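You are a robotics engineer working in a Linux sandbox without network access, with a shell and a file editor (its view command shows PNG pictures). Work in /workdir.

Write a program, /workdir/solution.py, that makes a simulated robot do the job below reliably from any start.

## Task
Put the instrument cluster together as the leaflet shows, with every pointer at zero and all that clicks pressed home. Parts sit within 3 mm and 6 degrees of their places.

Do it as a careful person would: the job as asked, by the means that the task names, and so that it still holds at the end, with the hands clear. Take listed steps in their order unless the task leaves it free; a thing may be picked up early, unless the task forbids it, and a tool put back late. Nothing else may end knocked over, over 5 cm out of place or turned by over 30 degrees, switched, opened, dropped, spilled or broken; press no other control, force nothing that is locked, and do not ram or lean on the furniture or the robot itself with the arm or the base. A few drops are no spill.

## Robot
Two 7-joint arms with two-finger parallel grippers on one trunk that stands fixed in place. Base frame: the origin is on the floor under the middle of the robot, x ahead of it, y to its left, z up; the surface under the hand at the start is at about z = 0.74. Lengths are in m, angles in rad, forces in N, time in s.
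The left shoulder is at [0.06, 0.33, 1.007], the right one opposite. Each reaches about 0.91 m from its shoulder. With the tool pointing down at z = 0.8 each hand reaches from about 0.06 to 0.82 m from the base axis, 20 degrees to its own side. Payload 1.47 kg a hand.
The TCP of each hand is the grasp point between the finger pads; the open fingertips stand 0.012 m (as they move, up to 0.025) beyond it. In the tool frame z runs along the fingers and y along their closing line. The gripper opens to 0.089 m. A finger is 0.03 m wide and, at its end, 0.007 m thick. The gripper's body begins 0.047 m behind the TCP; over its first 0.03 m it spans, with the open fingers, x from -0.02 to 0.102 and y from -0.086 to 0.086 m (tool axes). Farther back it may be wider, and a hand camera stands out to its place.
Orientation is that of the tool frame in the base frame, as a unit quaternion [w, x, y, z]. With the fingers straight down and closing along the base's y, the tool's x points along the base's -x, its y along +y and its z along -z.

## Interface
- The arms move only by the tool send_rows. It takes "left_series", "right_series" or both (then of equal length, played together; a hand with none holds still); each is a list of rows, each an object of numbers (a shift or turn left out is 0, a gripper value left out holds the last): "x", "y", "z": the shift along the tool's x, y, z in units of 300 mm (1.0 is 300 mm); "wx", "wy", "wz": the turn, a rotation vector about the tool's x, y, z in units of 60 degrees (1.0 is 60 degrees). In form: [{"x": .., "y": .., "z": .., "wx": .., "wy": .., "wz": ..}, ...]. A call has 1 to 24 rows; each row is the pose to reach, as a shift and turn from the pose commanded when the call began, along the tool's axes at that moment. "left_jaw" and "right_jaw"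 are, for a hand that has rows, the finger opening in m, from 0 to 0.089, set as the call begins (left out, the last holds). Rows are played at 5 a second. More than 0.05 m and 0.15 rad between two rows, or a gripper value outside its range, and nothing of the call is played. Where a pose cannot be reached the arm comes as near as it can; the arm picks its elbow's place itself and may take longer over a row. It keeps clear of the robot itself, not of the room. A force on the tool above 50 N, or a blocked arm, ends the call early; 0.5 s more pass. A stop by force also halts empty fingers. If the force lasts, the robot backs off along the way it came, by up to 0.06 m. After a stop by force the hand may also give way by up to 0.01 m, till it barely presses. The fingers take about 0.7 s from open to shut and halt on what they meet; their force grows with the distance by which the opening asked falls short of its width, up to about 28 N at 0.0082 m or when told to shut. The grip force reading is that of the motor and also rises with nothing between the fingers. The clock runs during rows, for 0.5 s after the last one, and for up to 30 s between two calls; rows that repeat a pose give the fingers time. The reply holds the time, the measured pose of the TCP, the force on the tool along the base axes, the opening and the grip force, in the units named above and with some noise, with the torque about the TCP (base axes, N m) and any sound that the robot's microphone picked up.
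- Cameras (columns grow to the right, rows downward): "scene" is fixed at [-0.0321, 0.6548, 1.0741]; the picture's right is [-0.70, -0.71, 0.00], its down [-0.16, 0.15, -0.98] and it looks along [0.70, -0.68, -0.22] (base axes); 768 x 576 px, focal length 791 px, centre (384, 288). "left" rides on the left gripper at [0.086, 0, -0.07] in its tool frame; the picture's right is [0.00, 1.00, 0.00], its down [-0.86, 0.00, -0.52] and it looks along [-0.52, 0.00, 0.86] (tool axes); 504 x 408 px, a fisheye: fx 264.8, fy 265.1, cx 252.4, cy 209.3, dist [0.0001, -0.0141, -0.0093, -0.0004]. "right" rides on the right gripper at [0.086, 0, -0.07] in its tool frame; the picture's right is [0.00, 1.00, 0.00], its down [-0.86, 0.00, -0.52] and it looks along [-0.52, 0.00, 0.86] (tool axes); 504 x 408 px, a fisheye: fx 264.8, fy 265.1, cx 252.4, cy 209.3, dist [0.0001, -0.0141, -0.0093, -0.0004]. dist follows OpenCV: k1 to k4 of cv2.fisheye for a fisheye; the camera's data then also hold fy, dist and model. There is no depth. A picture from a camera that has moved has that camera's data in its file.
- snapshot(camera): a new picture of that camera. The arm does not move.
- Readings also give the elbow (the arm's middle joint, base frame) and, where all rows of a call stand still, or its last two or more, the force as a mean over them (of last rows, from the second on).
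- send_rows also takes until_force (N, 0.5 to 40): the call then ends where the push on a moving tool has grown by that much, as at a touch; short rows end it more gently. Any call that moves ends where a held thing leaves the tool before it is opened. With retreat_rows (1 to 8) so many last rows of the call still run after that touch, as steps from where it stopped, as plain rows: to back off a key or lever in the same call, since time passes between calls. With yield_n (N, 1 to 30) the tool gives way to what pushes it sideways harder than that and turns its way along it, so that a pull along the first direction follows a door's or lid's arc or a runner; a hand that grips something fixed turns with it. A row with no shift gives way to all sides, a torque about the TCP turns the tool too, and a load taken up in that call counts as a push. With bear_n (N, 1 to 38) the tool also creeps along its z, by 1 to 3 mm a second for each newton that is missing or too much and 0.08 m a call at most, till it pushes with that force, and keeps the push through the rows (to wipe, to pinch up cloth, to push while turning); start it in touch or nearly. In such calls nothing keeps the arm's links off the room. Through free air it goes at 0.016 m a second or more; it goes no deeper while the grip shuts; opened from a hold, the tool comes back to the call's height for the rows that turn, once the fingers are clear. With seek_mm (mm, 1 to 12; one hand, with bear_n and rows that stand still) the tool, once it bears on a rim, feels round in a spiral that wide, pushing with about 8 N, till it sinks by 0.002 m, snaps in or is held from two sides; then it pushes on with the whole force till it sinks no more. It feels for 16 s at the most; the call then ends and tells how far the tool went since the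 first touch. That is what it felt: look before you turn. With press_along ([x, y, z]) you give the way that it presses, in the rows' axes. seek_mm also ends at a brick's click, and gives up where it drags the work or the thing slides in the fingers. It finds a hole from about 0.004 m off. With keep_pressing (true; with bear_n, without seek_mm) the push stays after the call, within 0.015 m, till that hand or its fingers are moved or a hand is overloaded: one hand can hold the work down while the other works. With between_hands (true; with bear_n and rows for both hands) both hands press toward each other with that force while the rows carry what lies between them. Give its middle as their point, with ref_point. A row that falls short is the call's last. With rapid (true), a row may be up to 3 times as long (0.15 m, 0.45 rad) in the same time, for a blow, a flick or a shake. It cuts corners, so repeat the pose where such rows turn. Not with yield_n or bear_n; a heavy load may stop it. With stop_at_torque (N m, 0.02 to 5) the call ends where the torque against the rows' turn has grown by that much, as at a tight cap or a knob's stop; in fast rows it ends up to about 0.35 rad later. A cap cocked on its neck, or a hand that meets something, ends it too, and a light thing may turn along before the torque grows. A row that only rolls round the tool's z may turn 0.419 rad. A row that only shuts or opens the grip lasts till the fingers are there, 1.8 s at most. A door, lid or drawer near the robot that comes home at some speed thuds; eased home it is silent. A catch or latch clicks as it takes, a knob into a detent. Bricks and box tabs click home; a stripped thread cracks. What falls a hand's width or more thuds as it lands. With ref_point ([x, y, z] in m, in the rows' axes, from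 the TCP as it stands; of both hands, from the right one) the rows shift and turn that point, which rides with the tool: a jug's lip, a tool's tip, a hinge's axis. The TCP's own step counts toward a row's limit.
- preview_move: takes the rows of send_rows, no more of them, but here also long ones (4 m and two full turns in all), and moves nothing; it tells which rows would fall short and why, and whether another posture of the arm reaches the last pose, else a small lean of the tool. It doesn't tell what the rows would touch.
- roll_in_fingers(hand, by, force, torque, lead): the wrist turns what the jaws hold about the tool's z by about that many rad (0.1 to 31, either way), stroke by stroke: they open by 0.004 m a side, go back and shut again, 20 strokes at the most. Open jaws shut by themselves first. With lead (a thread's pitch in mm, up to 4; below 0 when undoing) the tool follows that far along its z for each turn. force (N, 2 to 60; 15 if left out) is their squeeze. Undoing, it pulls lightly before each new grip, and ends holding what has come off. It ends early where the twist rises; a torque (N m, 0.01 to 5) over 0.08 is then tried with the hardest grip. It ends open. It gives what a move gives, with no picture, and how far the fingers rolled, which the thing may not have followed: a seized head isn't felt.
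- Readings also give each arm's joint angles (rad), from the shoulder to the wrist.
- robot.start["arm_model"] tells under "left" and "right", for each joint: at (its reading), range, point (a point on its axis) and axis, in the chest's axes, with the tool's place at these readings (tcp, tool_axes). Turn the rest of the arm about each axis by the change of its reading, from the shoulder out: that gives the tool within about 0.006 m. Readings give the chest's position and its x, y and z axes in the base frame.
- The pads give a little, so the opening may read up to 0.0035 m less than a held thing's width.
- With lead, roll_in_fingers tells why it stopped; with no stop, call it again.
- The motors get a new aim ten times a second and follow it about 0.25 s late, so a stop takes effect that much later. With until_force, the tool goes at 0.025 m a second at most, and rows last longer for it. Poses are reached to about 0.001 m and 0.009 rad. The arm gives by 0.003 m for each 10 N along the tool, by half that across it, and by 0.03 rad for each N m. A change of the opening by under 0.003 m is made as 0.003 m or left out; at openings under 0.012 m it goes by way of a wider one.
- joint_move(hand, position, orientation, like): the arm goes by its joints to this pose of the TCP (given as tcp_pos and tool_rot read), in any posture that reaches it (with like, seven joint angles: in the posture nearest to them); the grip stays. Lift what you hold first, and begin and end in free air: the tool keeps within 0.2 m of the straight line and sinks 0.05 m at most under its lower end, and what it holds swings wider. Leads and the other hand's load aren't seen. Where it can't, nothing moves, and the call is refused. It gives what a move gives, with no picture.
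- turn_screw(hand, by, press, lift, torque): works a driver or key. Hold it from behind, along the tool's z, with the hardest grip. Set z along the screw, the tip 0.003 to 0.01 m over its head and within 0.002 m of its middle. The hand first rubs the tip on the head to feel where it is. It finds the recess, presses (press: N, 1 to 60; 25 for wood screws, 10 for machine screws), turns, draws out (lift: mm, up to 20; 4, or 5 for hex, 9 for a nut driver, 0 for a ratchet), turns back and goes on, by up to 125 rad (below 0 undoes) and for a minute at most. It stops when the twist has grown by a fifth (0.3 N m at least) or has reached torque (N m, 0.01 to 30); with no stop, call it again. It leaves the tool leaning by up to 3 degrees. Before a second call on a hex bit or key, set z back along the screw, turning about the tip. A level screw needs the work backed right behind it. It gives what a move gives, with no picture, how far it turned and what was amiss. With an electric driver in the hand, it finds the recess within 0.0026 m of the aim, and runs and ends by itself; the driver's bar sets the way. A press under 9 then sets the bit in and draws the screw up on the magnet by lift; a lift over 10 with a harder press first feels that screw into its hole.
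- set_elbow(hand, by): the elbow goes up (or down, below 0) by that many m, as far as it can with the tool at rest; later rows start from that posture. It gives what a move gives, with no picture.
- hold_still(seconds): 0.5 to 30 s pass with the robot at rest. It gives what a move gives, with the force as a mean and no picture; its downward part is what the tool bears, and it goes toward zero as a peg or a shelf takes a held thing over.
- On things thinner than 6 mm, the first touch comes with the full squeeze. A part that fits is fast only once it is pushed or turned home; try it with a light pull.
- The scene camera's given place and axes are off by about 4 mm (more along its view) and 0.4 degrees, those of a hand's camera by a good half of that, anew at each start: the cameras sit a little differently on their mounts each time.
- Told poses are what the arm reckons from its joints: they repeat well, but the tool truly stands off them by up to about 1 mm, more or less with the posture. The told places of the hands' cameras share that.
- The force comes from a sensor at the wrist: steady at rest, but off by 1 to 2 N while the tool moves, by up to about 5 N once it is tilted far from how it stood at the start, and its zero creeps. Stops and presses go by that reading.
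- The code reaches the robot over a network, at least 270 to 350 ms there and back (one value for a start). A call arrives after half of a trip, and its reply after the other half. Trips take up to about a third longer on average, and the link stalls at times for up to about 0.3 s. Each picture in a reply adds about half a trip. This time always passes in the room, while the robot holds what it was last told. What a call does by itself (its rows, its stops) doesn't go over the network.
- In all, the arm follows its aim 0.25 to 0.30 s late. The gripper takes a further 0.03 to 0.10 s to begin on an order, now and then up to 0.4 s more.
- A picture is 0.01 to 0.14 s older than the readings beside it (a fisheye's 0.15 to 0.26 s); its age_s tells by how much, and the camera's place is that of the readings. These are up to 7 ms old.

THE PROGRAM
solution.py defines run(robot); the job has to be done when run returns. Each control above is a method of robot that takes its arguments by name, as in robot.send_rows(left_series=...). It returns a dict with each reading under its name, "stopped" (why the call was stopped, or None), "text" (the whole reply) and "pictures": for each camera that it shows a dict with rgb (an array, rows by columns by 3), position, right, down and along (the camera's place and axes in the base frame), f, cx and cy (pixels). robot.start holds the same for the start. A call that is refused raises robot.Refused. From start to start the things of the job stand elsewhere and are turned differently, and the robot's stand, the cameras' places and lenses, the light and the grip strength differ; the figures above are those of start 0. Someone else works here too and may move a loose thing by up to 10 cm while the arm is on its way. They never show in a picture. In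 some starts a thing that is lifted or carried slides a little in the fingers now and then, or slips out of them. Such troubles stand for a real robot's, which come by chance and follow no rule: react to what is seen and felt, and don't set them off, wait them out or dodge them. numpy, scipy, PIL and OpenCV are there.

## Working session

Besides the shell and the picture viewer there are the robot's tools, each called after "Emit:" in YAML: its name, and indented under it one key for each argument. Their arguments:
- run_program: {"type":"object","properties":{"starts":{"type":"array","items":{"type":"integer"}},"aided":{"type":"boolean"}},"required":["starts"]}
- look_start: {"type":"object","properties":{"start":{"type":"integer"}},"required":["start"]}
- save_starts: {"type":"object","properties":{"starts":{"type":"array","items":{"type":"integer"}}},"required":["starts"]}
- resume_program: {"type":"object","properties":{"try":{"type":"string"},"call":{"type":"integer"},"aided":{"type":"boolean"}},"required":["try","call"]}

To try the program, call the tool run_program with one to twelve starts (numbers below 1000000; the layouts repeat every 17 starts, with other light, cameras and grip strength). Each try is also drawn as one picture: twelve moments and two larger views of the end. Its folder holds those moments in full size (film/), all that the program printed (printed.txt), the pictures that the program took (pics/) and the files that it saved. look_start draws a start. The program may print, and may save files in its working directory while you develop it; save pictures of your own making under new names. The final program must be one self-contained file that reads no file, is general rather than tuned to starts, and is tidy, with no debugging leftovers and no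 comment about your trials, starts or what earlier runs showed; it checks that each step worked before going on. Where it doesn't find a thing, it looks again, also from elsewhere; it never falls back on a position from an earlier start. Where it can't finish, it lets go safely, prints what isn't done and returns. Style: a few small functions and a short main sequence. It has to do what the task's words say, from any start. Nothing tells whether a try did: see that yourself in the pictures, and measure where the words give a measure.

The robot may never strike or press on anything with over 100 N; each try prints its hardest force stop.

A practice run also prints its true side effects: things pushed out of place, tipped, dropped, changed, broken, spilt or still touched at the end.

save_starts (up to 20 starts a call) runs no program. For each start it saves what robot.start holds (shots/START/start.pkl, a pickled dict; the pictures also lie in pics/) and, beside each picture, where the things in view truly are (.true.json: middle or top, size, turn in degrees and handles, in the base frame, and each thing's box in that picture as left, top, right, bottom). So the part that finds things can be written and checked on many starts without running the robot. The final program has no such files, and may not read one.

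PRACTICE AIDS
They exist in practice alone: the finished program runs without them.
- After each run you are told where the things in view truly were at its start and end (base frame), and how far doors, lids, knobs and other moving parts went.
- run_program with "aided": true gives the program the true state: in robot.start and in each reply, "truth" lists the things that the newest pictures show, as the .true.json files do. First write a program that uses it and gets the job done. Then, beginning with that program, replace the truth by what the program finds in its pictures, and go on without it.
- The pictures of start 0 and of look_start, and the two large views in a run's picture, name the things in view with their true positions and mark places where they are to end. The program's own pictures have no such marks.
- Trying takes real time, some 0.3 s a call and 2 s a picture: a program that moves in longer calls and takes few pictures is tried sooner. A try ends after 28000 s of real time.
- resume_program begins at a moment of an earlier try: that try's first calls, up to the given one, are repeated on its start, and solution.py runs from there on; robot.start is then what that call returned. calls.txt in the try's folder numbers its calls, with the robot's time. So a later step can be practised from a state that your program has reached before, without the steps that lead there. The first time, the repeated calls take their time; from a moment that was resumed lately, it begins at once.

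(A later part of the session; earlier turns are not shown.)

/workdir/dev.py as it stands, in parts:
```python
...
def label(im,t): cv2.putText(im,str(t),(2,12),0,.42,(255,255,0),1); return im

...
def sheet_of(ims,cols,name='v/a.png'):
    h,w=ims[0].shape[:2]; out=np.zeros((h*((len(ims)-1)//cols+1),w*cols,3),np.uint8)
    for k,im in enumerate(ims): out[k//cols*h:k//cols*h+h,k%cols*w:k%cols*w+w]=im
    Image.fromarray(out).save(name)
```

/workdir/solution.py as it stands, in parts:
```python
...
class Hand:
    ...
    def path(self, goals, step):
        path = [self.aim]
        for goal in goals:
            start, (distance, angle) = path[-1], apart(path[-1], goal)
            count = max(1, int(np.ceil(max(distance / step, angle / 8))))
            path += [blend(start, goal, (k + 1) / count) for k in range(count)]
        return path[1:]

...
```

View /workdir/v/a.png

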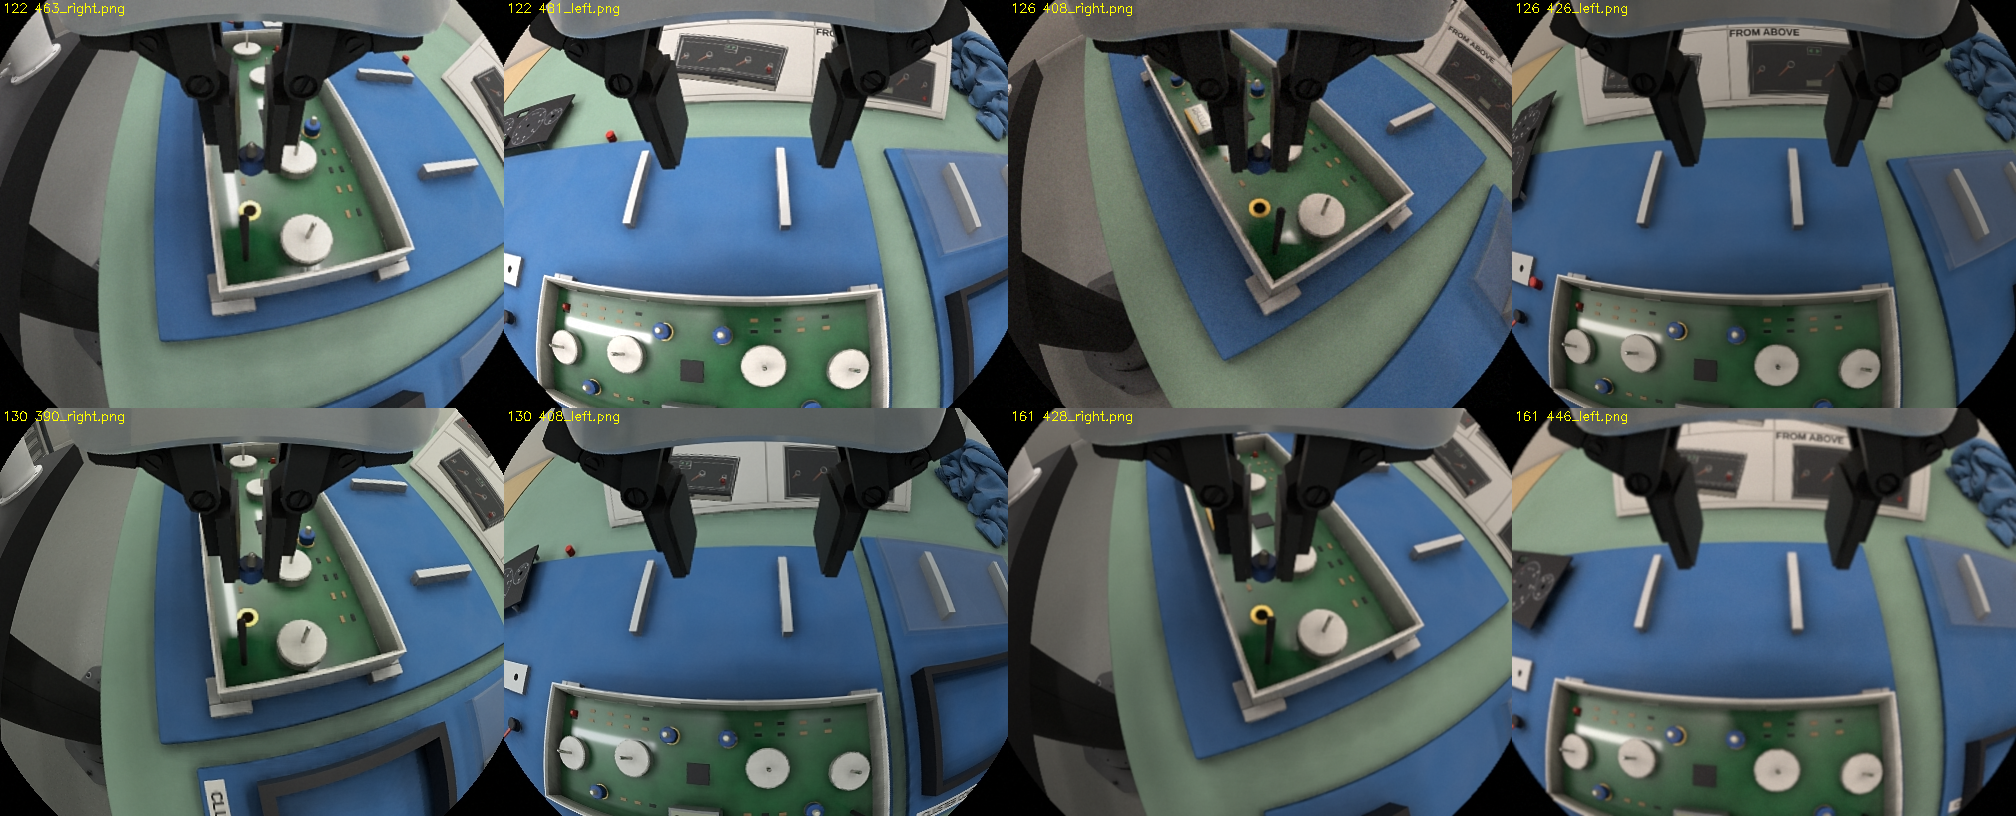

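Emit:
run_program:
  starts: [136,155,167,134,135]

```text
start 136: the program ran to its end; ended at 1368 s after 751 calls; force stops 0; side effects: none; picture: runs/044_start136/film.png
truly, at the start (base frame, m): cluster circuit board middle [0.653, -0.08, 0.786], turned -90.0 degrees; dial plate middle [0.653, 0.205, 0.763], turned -90.0 degrees; blue dial lamp middle [0.532, 0.091, 0.754], turned -98.0 degrees; blue dial lamp middle [0.734, 0.271, 0.746], turned -10.0 degrees; mileage display middle [0.534, 0.339, 0.756], turned 18.0 degrees; long orange pointer middle [0.494, 0.129, 0.759], turned -90.0 degrees; long orange pointer middle [0.494, 0.237, 0.759], turned -90.0 degrees; short orange pointer middle [0.5, 0.177, 0.759], turned -90.0 degrees; short orange pointer middle [0.5, 0.285, 0.759], turned -90.0 degrees; black cluster hood middle [0.487, -0.408, 0.759], turned -96.0 degrees; clear cluster lens middle [0.634, -0.424, 0.763], turned -96.0 degrees; red trip button middle [0.42, -0.009, 0.754], turned -32.0 degrees; cluster housing middle [0.503, -0.08, 0.763], turned -90.0 degrees; wide blue kit board middle [0.565, 0.058, 0.75], turned -90.0 degrees; small blue kit board middle [0.554, -0.415, 0.753], turned -96.0 degrees
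truly, at the end (base frame, m): cluster circuit board middle [0.503, -0.081, 0.782], turned -90.0 degrees; dial plate middle [0.503, -0.081, 0.773], turned -90.0 degrees; mileage display middle [0.47, -0.081, 0.763], turned -89.0 degrees; long orange pointer middle [0.501, -0.12, 0.783], turned -90.0 degrees; long orange pointer middle [0.5, -0.024, 0.783], turned -89.0 degrees; short orange pointer middle [0.499, -0.183, 0.783], turned -90.0 degrees; short orange pointer middle [0.498, 0.027, 0.783], turned -90.0 degrees; black cluster hood middle [0.503, -0.08, 0.784], turned -90.0 degrees; clear cluster lens middle [0.503, -0.08, 0.792], turned -90.0 degrees; red trip button middle [0.467, -0.189, 0.807], turned -123.0 degrees; cluster housing middle [0.503, -0.08, 0.763], turned -90.0 degrees; wide blue kit board middle [0.565, 0.058, 0.75], turned -90.0 degrees; small blue kit board middle [0.554, -0.415, 0.753], turned -96.0 degrees; return label middle [0.75, 0.66, 0.815], turned -90.0 degrees
All parts are fitted.

start 155: the program ran to its end; ended at 1427 s after 765 calls; force stops 0; side effects: none; picture: runs/044_start155/film.png
truly, at the start (base frame, m): cluster circuit board middle [0.703, -0.03, 0.786], turned -90.0 degrees; dial plate middle [0.749, 0.304, 0.759], turned 15.0 degrees; blue dial lamp middle [0.581, 0.306, 0.754], turned -21.0 degrees; blue dial lamp middle [0.481, 0.053, 0.754], turned -37.0 degrees; blue dial lamp middle [0.484, 0.154, 0.754], turned -111.0 degrees; blue dial lamp middle [0.427, 0.248, 0.746], turned -124.0 degrees; mileage display middle [0.505, 0.379, 0.756], turned -51.0 degrees; long orange pointer middle [0.544, 0.179, 0.759], turned -90.0 degrees; long orange pointer middle [0.544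, 0.287, 0.759], turned -90.0 degrees; short orange pointer middle [0.55, 0.227, 0.759], turned -90.0 degrees; short orange pointer middle [0.55, 0.335, 0.759], turned -90.0 degrees; black cluster hood middle [0.545, -0.377, 0.759], turned -80.0 degrees; clear cluster lens middle [0.691, -0.351, 0.763], turned -80.0 degrees; red trip button middle [0.627, 0.141, 0.754], turned 156.0 degrees; cluster housing middle [0.553, -0.03, 0.763], turned -90.0 degrees; wide blue kit board middle [0.615, 0.108, 0.75], turned -90.0 degrees
truly, at the end (base frame, m): cluster circuit board middle [0.554, -0.03, 0.782], turned -90.0 degrees; dial plate middle [0.554, -0.03, 0.773], turned -90.0 degrees; mileage display middle [0.521, -0.03, 0.763], turned -90.0 degrees; long orange pointer middle [0.551, -0.069, 0.783], turned -89.0 degrees; long orange pointer middle [0.551, 0.027, 0.783], turned -90.0 degrees; short orange pointer middle [0.549, -0.132, 0.783], turned -91.0 degrees; short orange pointer middle [0.549, 0.078, 0.783], turned -89.0 degrees; black cluster hood middle [0.553, -0.03, 0.784], turned -90.0 degrees; clear cluster lens middle [0.553, -0.03, 0.792], turned -90.0 degrees; red trip button middle [0.518, -0.138, 0.807], turned 66.0 degrees; wide blue kit board middle [0.615, 0.108, 0.75], turned -90.0 degrees; cluster housing middle [0.553, -0.03, 0.763], turned -90.0 degrees
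All parts are fitted.

start 167: the program ran to its end; ended at 1648 s after 914 calls; force stops 0; side effects: none; picture: runs/044_start167/film.png
truly, at the start (base frame, m): cluster circuit board middle [0.753, -0.03, 0.786], turned -90.0 degrees; dial plate middle [0.753, 0.255, 0.763], turned -90.0 degrees; blue dial lamp middle [0.869, 0.189, 0.746], turned -82.0 degrees; blue dial lamp middle [0.513, 0.222, 0.754], turned -38.0 degrees; blue dial lamp middle [0.841, 0.054, 0.746], turned 172.0 degrees; blue dial lamp middle [0.707, 0.212, 0.754], turned -171.0 degrees; mileage display middle [0.629, 0.39, 0.756], turned 86.0 degrees; long orange pointer middle [0.594, 0.179, 0.759], turned -90.0 degrees; long orange pointer middle [0.594, 0.287, 0.759], turned -90.0 degrees; short orange pointer middle [0.6, 0.227, 0.759], turned -90.0 degrees; short orange pointer middle [0.6, 0.335, 0.759], turned -90.0 degrees; black cluster hood middle [0.614, -0.398, 0.759], turned 101.0 degrees; clear cluster lens middle [0.75, -0.373, 0.763], turned -84.0 degrees; red trip button middle [0.555, 0.329, 0.754], turned 96.0 degrees; cluster housing middle [0.603, -0.03, 0.763], turned -90.0 degrees; wide blue kit board middle [0.665, 0.108, 0.75], turned -90.0 degrees
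truly, at the end (base frame, m): cluster circuit board middle [0.602, -0.03, 0.782], turned -90.0 degrees; dial plate middle [0.602, -0.03, 0.773], turned -90.0 degrees; mileage display middle [0.569, -0.03, 0.763], turned -91.0 degrees; long orange pointer middle [0.599, -0.069, 0.783], turned -90.0 degrees; long orange pointer middle [0.6, 0.027, 0.783], turned -90.0 degrees; short orange pointer middle [0.597, -0.132, 0.783], turned -87.0 degrees; short orange pointer middle [0.598, 0.078, 0.783], turned -90.0 degrees; black cluster hood middle [0.603, -0.03, 0.784], turned 90.0 degrees; clear cluster lens middle [0.603, -0.03, 0.792], turned -90.0 degrees; red trip button middle [0.566, -0.138, 0.807], turned 5.0 degrees; cluster housing middle [0.603, -0.03, 0.763], turned -90.0 degrees; wide blue kit board middle [0.665, 0.108, 0.75], turned -90.0 degrees; small blue kit board middle [0.67, -0.381, 0.753], turned -84.0 degrees
All parts are fitted.

start 134: the program ran to its end; ended at 1405 s after 750 calls; force stops 0; side effects: none; picture: runs/044_start134/film.png
truly, at the start (base frame, m): cluster circuit board middle [0.653, 0.07, 0.786], turned -90.0 degrees; dial plate middle [0.728, 0.427, 0.759], turned 176.0 degrees; blue dial lamp middle [0.401, 0.365, 0.746], turned -70.0 degrees; blue dial lamp middle [0.431, 0.353, 0.754], turned 24.0 degrees; blue dial lamp middle [0.549, 0.237, 0.754], turned -17.0 degrees; blue dial lamp middle [0.588, 0.233, 0.754], turned 39.0 degrees; mileage display middle [0.424, 0.444, 0.756], turned 145.0 degrees; long orange pointer middle [0.494, 0.279, 0.759], turned -90.0 degrees; long orange pointer middle [0.494, 0.387, 0.759], turned -90.0 degrees; short orange pointer middle [0.5, 0.327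, 0.759], turned -90.0 degrees; short orange pointer middle [0.5, 0.435, 0.759], turned -90.0 degrees; black cluster hood middle [0.494, -0.295, 0.759], turned -93.0 degrees; clear cluster lens middle [0.671, -0.25, 0.763], turned -88.0 degrees; red trip button middle [0.456, 0.24, 0.754], turned 8.0 degrees; cluster housing middle [0.503, 0.07, 0.763], turned -90.0 degrees; wide blue kit board middle [0.565, 0.208, 0.75], turned -90.0 degrees
truly, at the end (base frame, m): cluster circuit board middle [0.503, 0.071, 0.782], turned -90.0 degrees; dial plate middle [0.503, 0.071, 0.773], turned -90.0 degrees; mileage display middle [0.47, 0.071, 0.763], turned -90.0 degrees; long orange pointer middle [0.501, 0.031, 0.783], turned -90.0 degrees; long orange pointer middle [0.501, 0.127, 0.783], turned -90.0 degrees; short orange pointer middle [0.498, -0.032, 0.783], turned -90.0 degrees; short orange pointer middle [0.499, 0.178, 0.783], turned -90.0 degrees; black cluster hood middle [0.503, 0.07, 0.784], turned -90.0 degrees; clear cluster lens middle [0.503, 0.07, 0.792], turned -90.0 degrees; red trip button middle [0.467, -0.037, 0.807], turned -82.0 degrees; cluster housing middle [0.503, 0.07, 0.763], turned -90.0 degrees; wide blue kit board middle [0.565, 0.208, 0.75], turned -90.0 degrees; small blue kit board middle [0.591, -0.253, 0.753], turned -88.0 degrees
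All parts are fitted.

start 135: the program ran to its end; ended at 1385 s after 772 calls; force stops 0; side effects: none; picture: runs/044_start135/film.png
truly, at the start (base frame, m): cluster circuit board middle [0.603, -0.03, 0.786], turned -90.0 degrees; dial plate middle [0.639, 0.34, 0.759], turned -174.0 degrees; blue dial lamp middle [0.404, 0.333, 0.754], turned 139.0 degrees; blue dial lamp middle [0.361, 0.148, 0.754], turned 90.0 degrees; blue dial lamp middle [0.392, 0.212, 0.754], turned -167.0 degrees; blue dial lamp middle [0.688, 0.175, 0.746], turned -50.0 degrees; mileage display middle [0.484, 0.381, 0.756], turned -123.0 degrees; long orange pointer middle [0.444, 0.179, 0.759], turned -90.0 degrees; long orange pointer middle [0.444, 0.287, 0.759], turned -90.0 degrees; short orange pointer middle [0.45, 0.227, 0.759], turned -90.0 degrees; short orange pointer middle [0.45, 0.335, 0.759], turned -90.0 degrees; black cluster hood middle [0.446, -0.439, 0.759], turned 108.0 degrees; clear cluster lens middle [0.623, -0.366, 0.763], turned -90.0 degrees; red trip button middle [0.365, 0.26, 0.754], turned 55.0 degrees; cluster housing middle [0.453, -0.03, 0.763], turned -90.0 degrees; small blue kit board middle [0.543, -0.366, 0.753], turned -90.0 degrees
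truly, at the end (base frame, m): cluster circuit board middle [0.453, -0.029, 0.782], turned -90.0 degrees; dial plate middle [0.453, -0.03, 0.773], turned -90.0 degrees; mileage display middle [0.42, -0.029, 0.763], turned -91.0 degrees; long orange pointer middle [0.451, -0.069, 0.783], turned -90.0 degrees; long orange pointer middle [0.451, 0.027, 0.783], turned -89.0 degrees; short orange pointer middle [0.448, -0.132, 0.783], turned -91.0 degrees; short orange pointer middle [0.449, 0.078, 0.783], turned -91.0 degrees; black cluster hood middle [0.453, -0.03, 0.784], turned 90.0 degrees; clear cluster lens middle [0.453, -0.03, 0.792], turned -90.0 degrees; red trip button middle [0.417, -0.137, 0.807], turned -35.0 degrees; cluster housing middle [0.453, -0.03, 0.763], turned -90.0 degrees; small blue kit board middle [0.543, -0.366, 0.753], turned -90.0 degrees; wide blue kit board middle [0.515, 0.108, 0.75], turned -90.0 degrees
lamp: the lamp is no longer there
All parts are fitted.
```

```bash
cd /workdir; cat > t124.py <<'E'
from raw import *
ims=[]
for d in sorted(glob.glob('runs/044_*')):
    F=sorted((f for f in glob.glob(d+'/pics/*.png') if 'scene' not in f),key=lambda f:int(os.path.basename(f).split('_')[0])); good=[]
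    for f in F:
        a=np.array(Image.open(f).convert('RGB')).astype(float)[::2,::2]+3
        if ((a[...,1]>1.35*a[...,0])&(a[...,1]>1.2*a[...,2])).mean()>.055: good.append(f)
    for f in good[-2:]:
        ims.append(label(np.ascontiguousarray(np.array(Image.open(f).convert('RGB'))[::-1,::-1][120:]),d[9:]+' '+os.path.basename(f)))
sheet_of(ims,4)
E
OMP_NUM_THREADS=1 python3 t124.py; cmp solution.py runs/044_start135/solution.py && echo same; cat t91.py t92.py; ls runs/044_start135/pics | sort -n | tr '\n' ' '
```

```text
same
"camera height/place of the pictures of a raw run"
from raw import *
d=rundir(sys.argv[1]); F=sorted(glob.glob(d+'/pics/*.json'),key=lambda f:int(os.path.basename(f).split('_')[0]))
snaps=[l.split()[:2] for l in open(d+'/calls.txt') if 'snapshot' in l]; F=[f for f in F if not os.path.basename(f).startswith('000')]
print(len(F),len(snaps))
for f,(c,t) in zip(F,snaps):
    if int(sys.argv[2])<=int(c)<=int(sys.argv[3]):
        v=rawview(f.replace('.json','.png'),FakeHand('left')); print(c,t,os.path.basename(f)[:-5],(v.tool[:3,3]*1e3).round(1),round(heading(v.tool@DOWN)),round(180-tilt(v.tool)))
from raw import *
d=rundir(sys.argv[1])
ims=[label(np.ascontiguousarray(np.clip(255*(np.array(Image.open(glob.glob(d+'/pics/%03d_*.png'%int(n))[0]).convert('RGB'))/255)**.7,0,255).astype(np.uint8)[::-1,::-1]),n) for n in sys.argv[2].split(',')]
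sheet_of(ims,min(3,len(ims)))
000_left.json 000_left.png 000_right.json 000_right.png 000_scene.json 000_scene.png 008_left.json 008_left.png 011_left.json 011_left.png 015_left.json 015_left.png 023_right.json 023_right.png 027_right.json 027_right.png 032_right.json 032_right.png 037_right.json 037_right.png 044_left.json 044_left.png 047_left.json 047_left.png 051_left.json 051_left.png 056_left.json 056_left.png 061_left.json 061_left.png 069_right.json 069_right.png 071_right.json 071_right.png 076_right.json 076_right.png 078_right.json 078_right.png 080_right.json 080_right.png 089_right.json 089_right.png 092_right.json 092_right.png 094_right.json 094_right.png 103_right.json 103_right.png 105_right.json 105_right.png 113_left.json 113_left.png 116_left.json 116_left.png 118_left.json 118_left.png 138_left.json 138_left.png 140_left.json 140_left.png 142_left.json 142_left.png 156_right.json 156_right.png 158_right.json 158_right.png 172_right.json 172_right.png 191_left.json 191_left.png 193_left.json 193_left.png 195_left.json 195_left.png 197_left.json 197_left.png 199_left.json 199_left.png 206_right.json 206_right.png 210_right.json 210_right.png 217_left.json 217_left.png 219_left.json 219_left.png 223_left.json 223_left.png 228_left.json 228_left.png 232_left.json 232_left.png 237_left.json 237_left.png 239_left.json 239_left.png 241_left.json 241_left.png 258_left.json 258_left.png 260_left.json 260_left.png 263_left.json 263_left.png 278_right.json 278_right.png 280_right.json 280_right.png 292_right.json 292_right.png 311_left.json 311_left.png 313_left.json 313_left.png 315_left.json 315_left.png 332_right.json 332_right.png 334_right.json 334_right.png 347_right.json 347_right.png 365_left.json 365_left.png 367_left.json 367_left.png 369_left.json 369_left.png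 386_left.json 386_left.png 388_left.json 388_left.png 390_left.json 390_left.png 404_right.json 404_right.png 407_right.json 407_right.png 419_right.json 419_right.png 437_left.json 437_left.png 439_left.json 439_left.png 441_left.json 441_left.png 456_right.json 456_right.png 458_right.json 458_right.png 470_right.json 470_right.png 488_left.json 488_left.png 490_left.json 490_left.png 494_left.json 494_left.png 496_left.json 496_left.png 498_left.json 498_left.png 505_left.json 505_left.png 509_left.json 509_left.png 511_left.json 511_left.png 520_left.json 520_left.png 522_left.json 522_left.png 526_left.json 526_left.png 528_left.json 528_left.png 530_left.json 530_left.png 540_left.json 540_left.png 550_left.json 550_left.png 560_left.json 560_left.png 564_left.json 564_left.png 567_left.json 567_left.png 569_left.json 569_left.png 578_left.json 578_left.png 589_left.json 589_left.png 597_left.json 597_left.png 608_left.json 608_left.png 612_left.json 612_left.png 614_left.json 614_left.png 616_left.json 616_left.png 625_left.json 625_left.png 637_left.json 637_left.png 647_left.json 647_left.png 651_left.json 651_left.png 653_left.json 653_left.png 655_left.json 655_left.png 664_left.json 664_left.png 675_left.json 675_left.png 685_left.json 685_left.png 692_right.json 692_right.png 694_right.json 694_right.png 698_right.json 698_right.png 705_right.json 705_right.png 709_right.json 709_right.png 711_right.json 711_right.png 720_right.json 720_right.png 722_right.json 722_right.png 728_left.json 728_left.png 730_left.json 730_left.png 736_right.json 736_right.png 738_right.json 738_right.png 742_right.json 742_right.png 744_right.json 744_right.png 797_left.json 797_left.png 799_left.json 799_left.png 801_left.json 801_left.png 810_left.json 810_left.png 
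```

View /workdir/v/a.png

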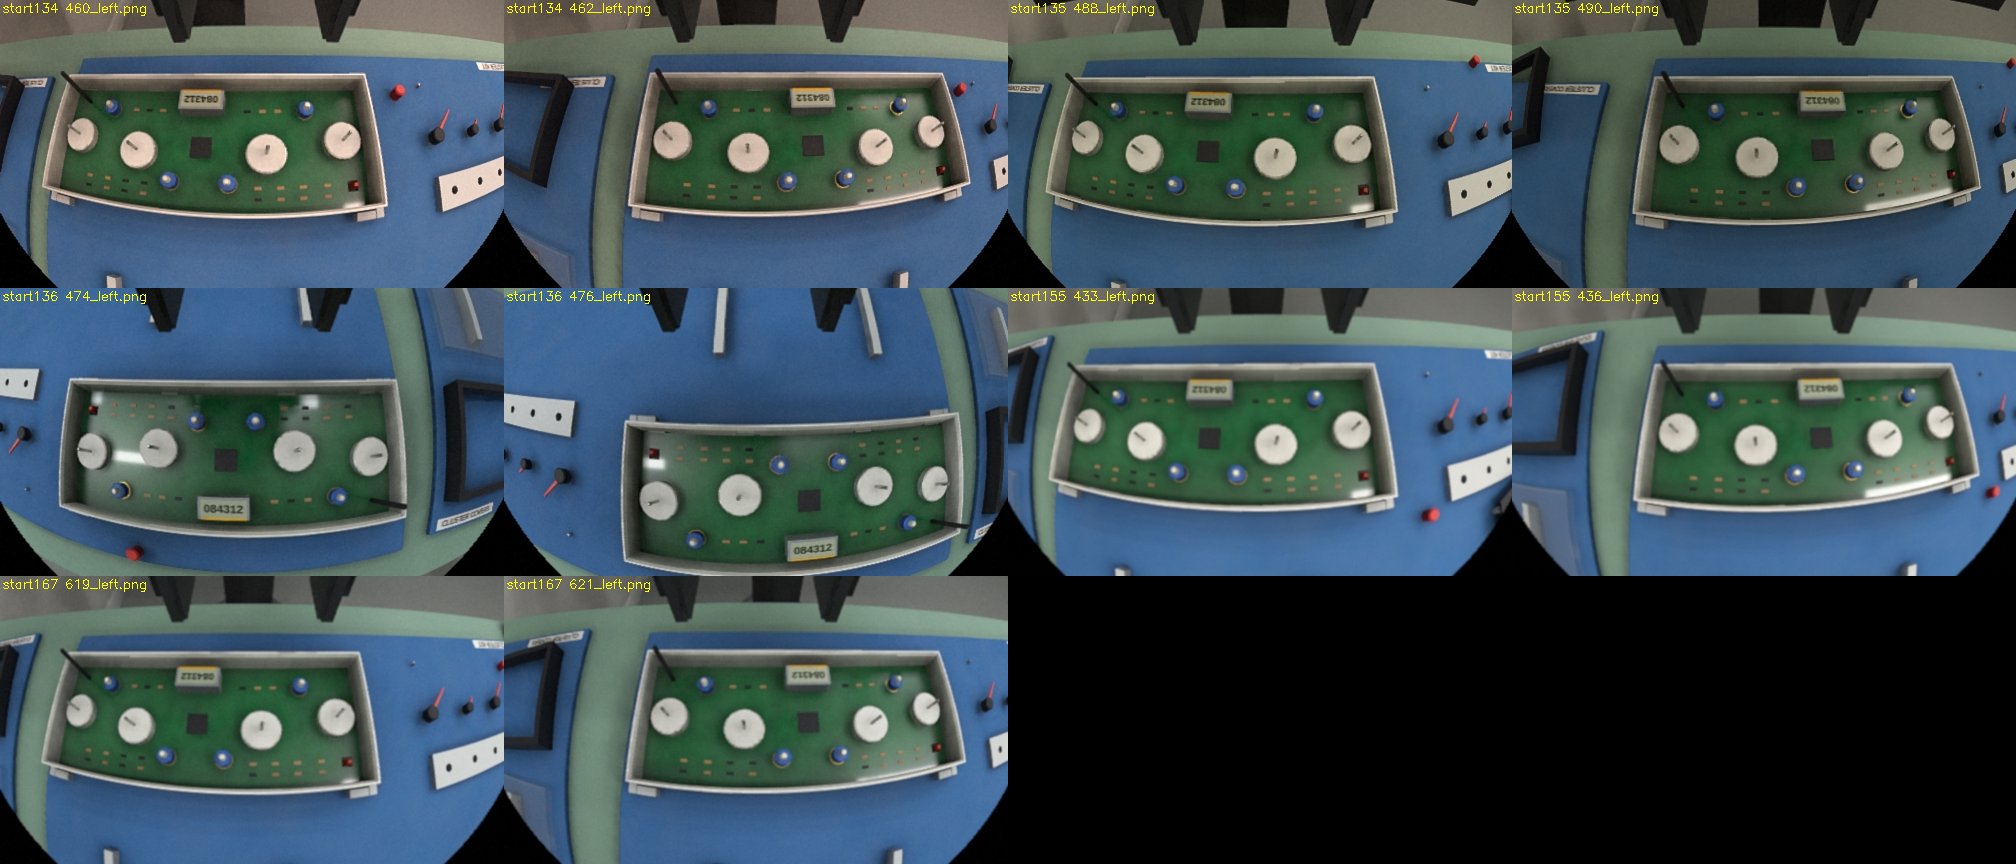

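```bash
cd /workdir && OMP_NUM_THREADS=1 python3 t92.py 44:135 191,193,195,197,199,237; OMP_NUM_THREADS=1 python3 t91.py 44:135 175 235
```

```text
126 126
177 343.0 210_right [ 624.6 -399.3  944.9] -180 20
183 352.7 217_left [400.5 331.4 895.3] 180 20
185 355.2 219_left [495.2 330.6 895. ] 180 20
189 359.9 223_left [625.2 330.4 894.9] 180 20
193 364.5 228_left [595.7  80.5 895.1] 180 20
197 369.1 232_left [365.9  80.7 895.1] 180 20
201 404.1 237_left [291.2 187.9 850.3] -178 0
203 406.6 239_left [293.  107.2 850.2] -179 0
205 410.0 241_left [360.8 149.2 802.8] 179 0
221 444.1 258_left [324.4 179.  850.6] -180 0
223 446.5 260_left [324.2  99.  849.9] -180 0
225 450.2 263_left [394.5 137.9 803.3] -178 0
```

View /workdir/v/a.png

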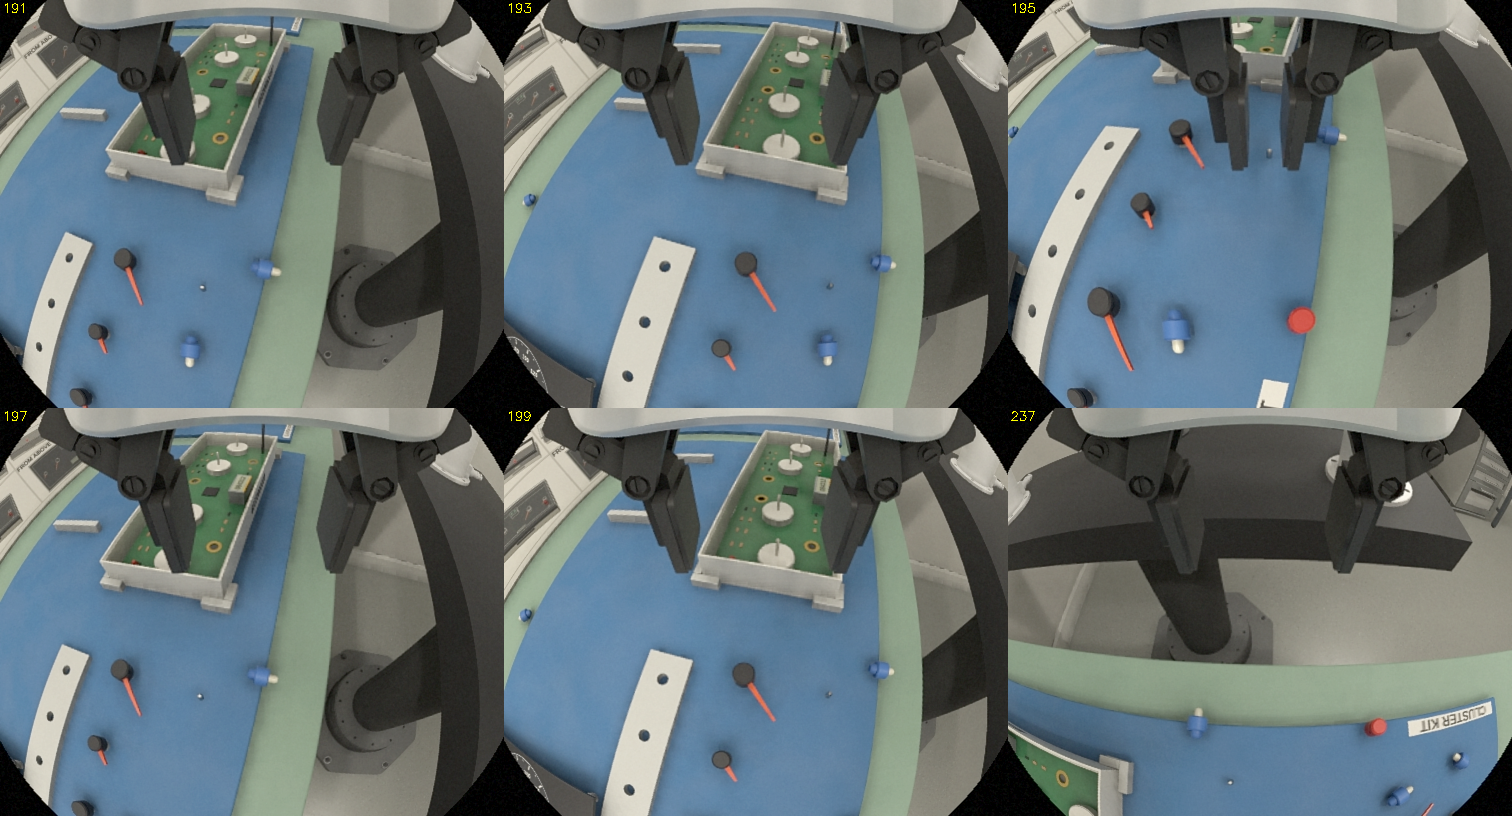

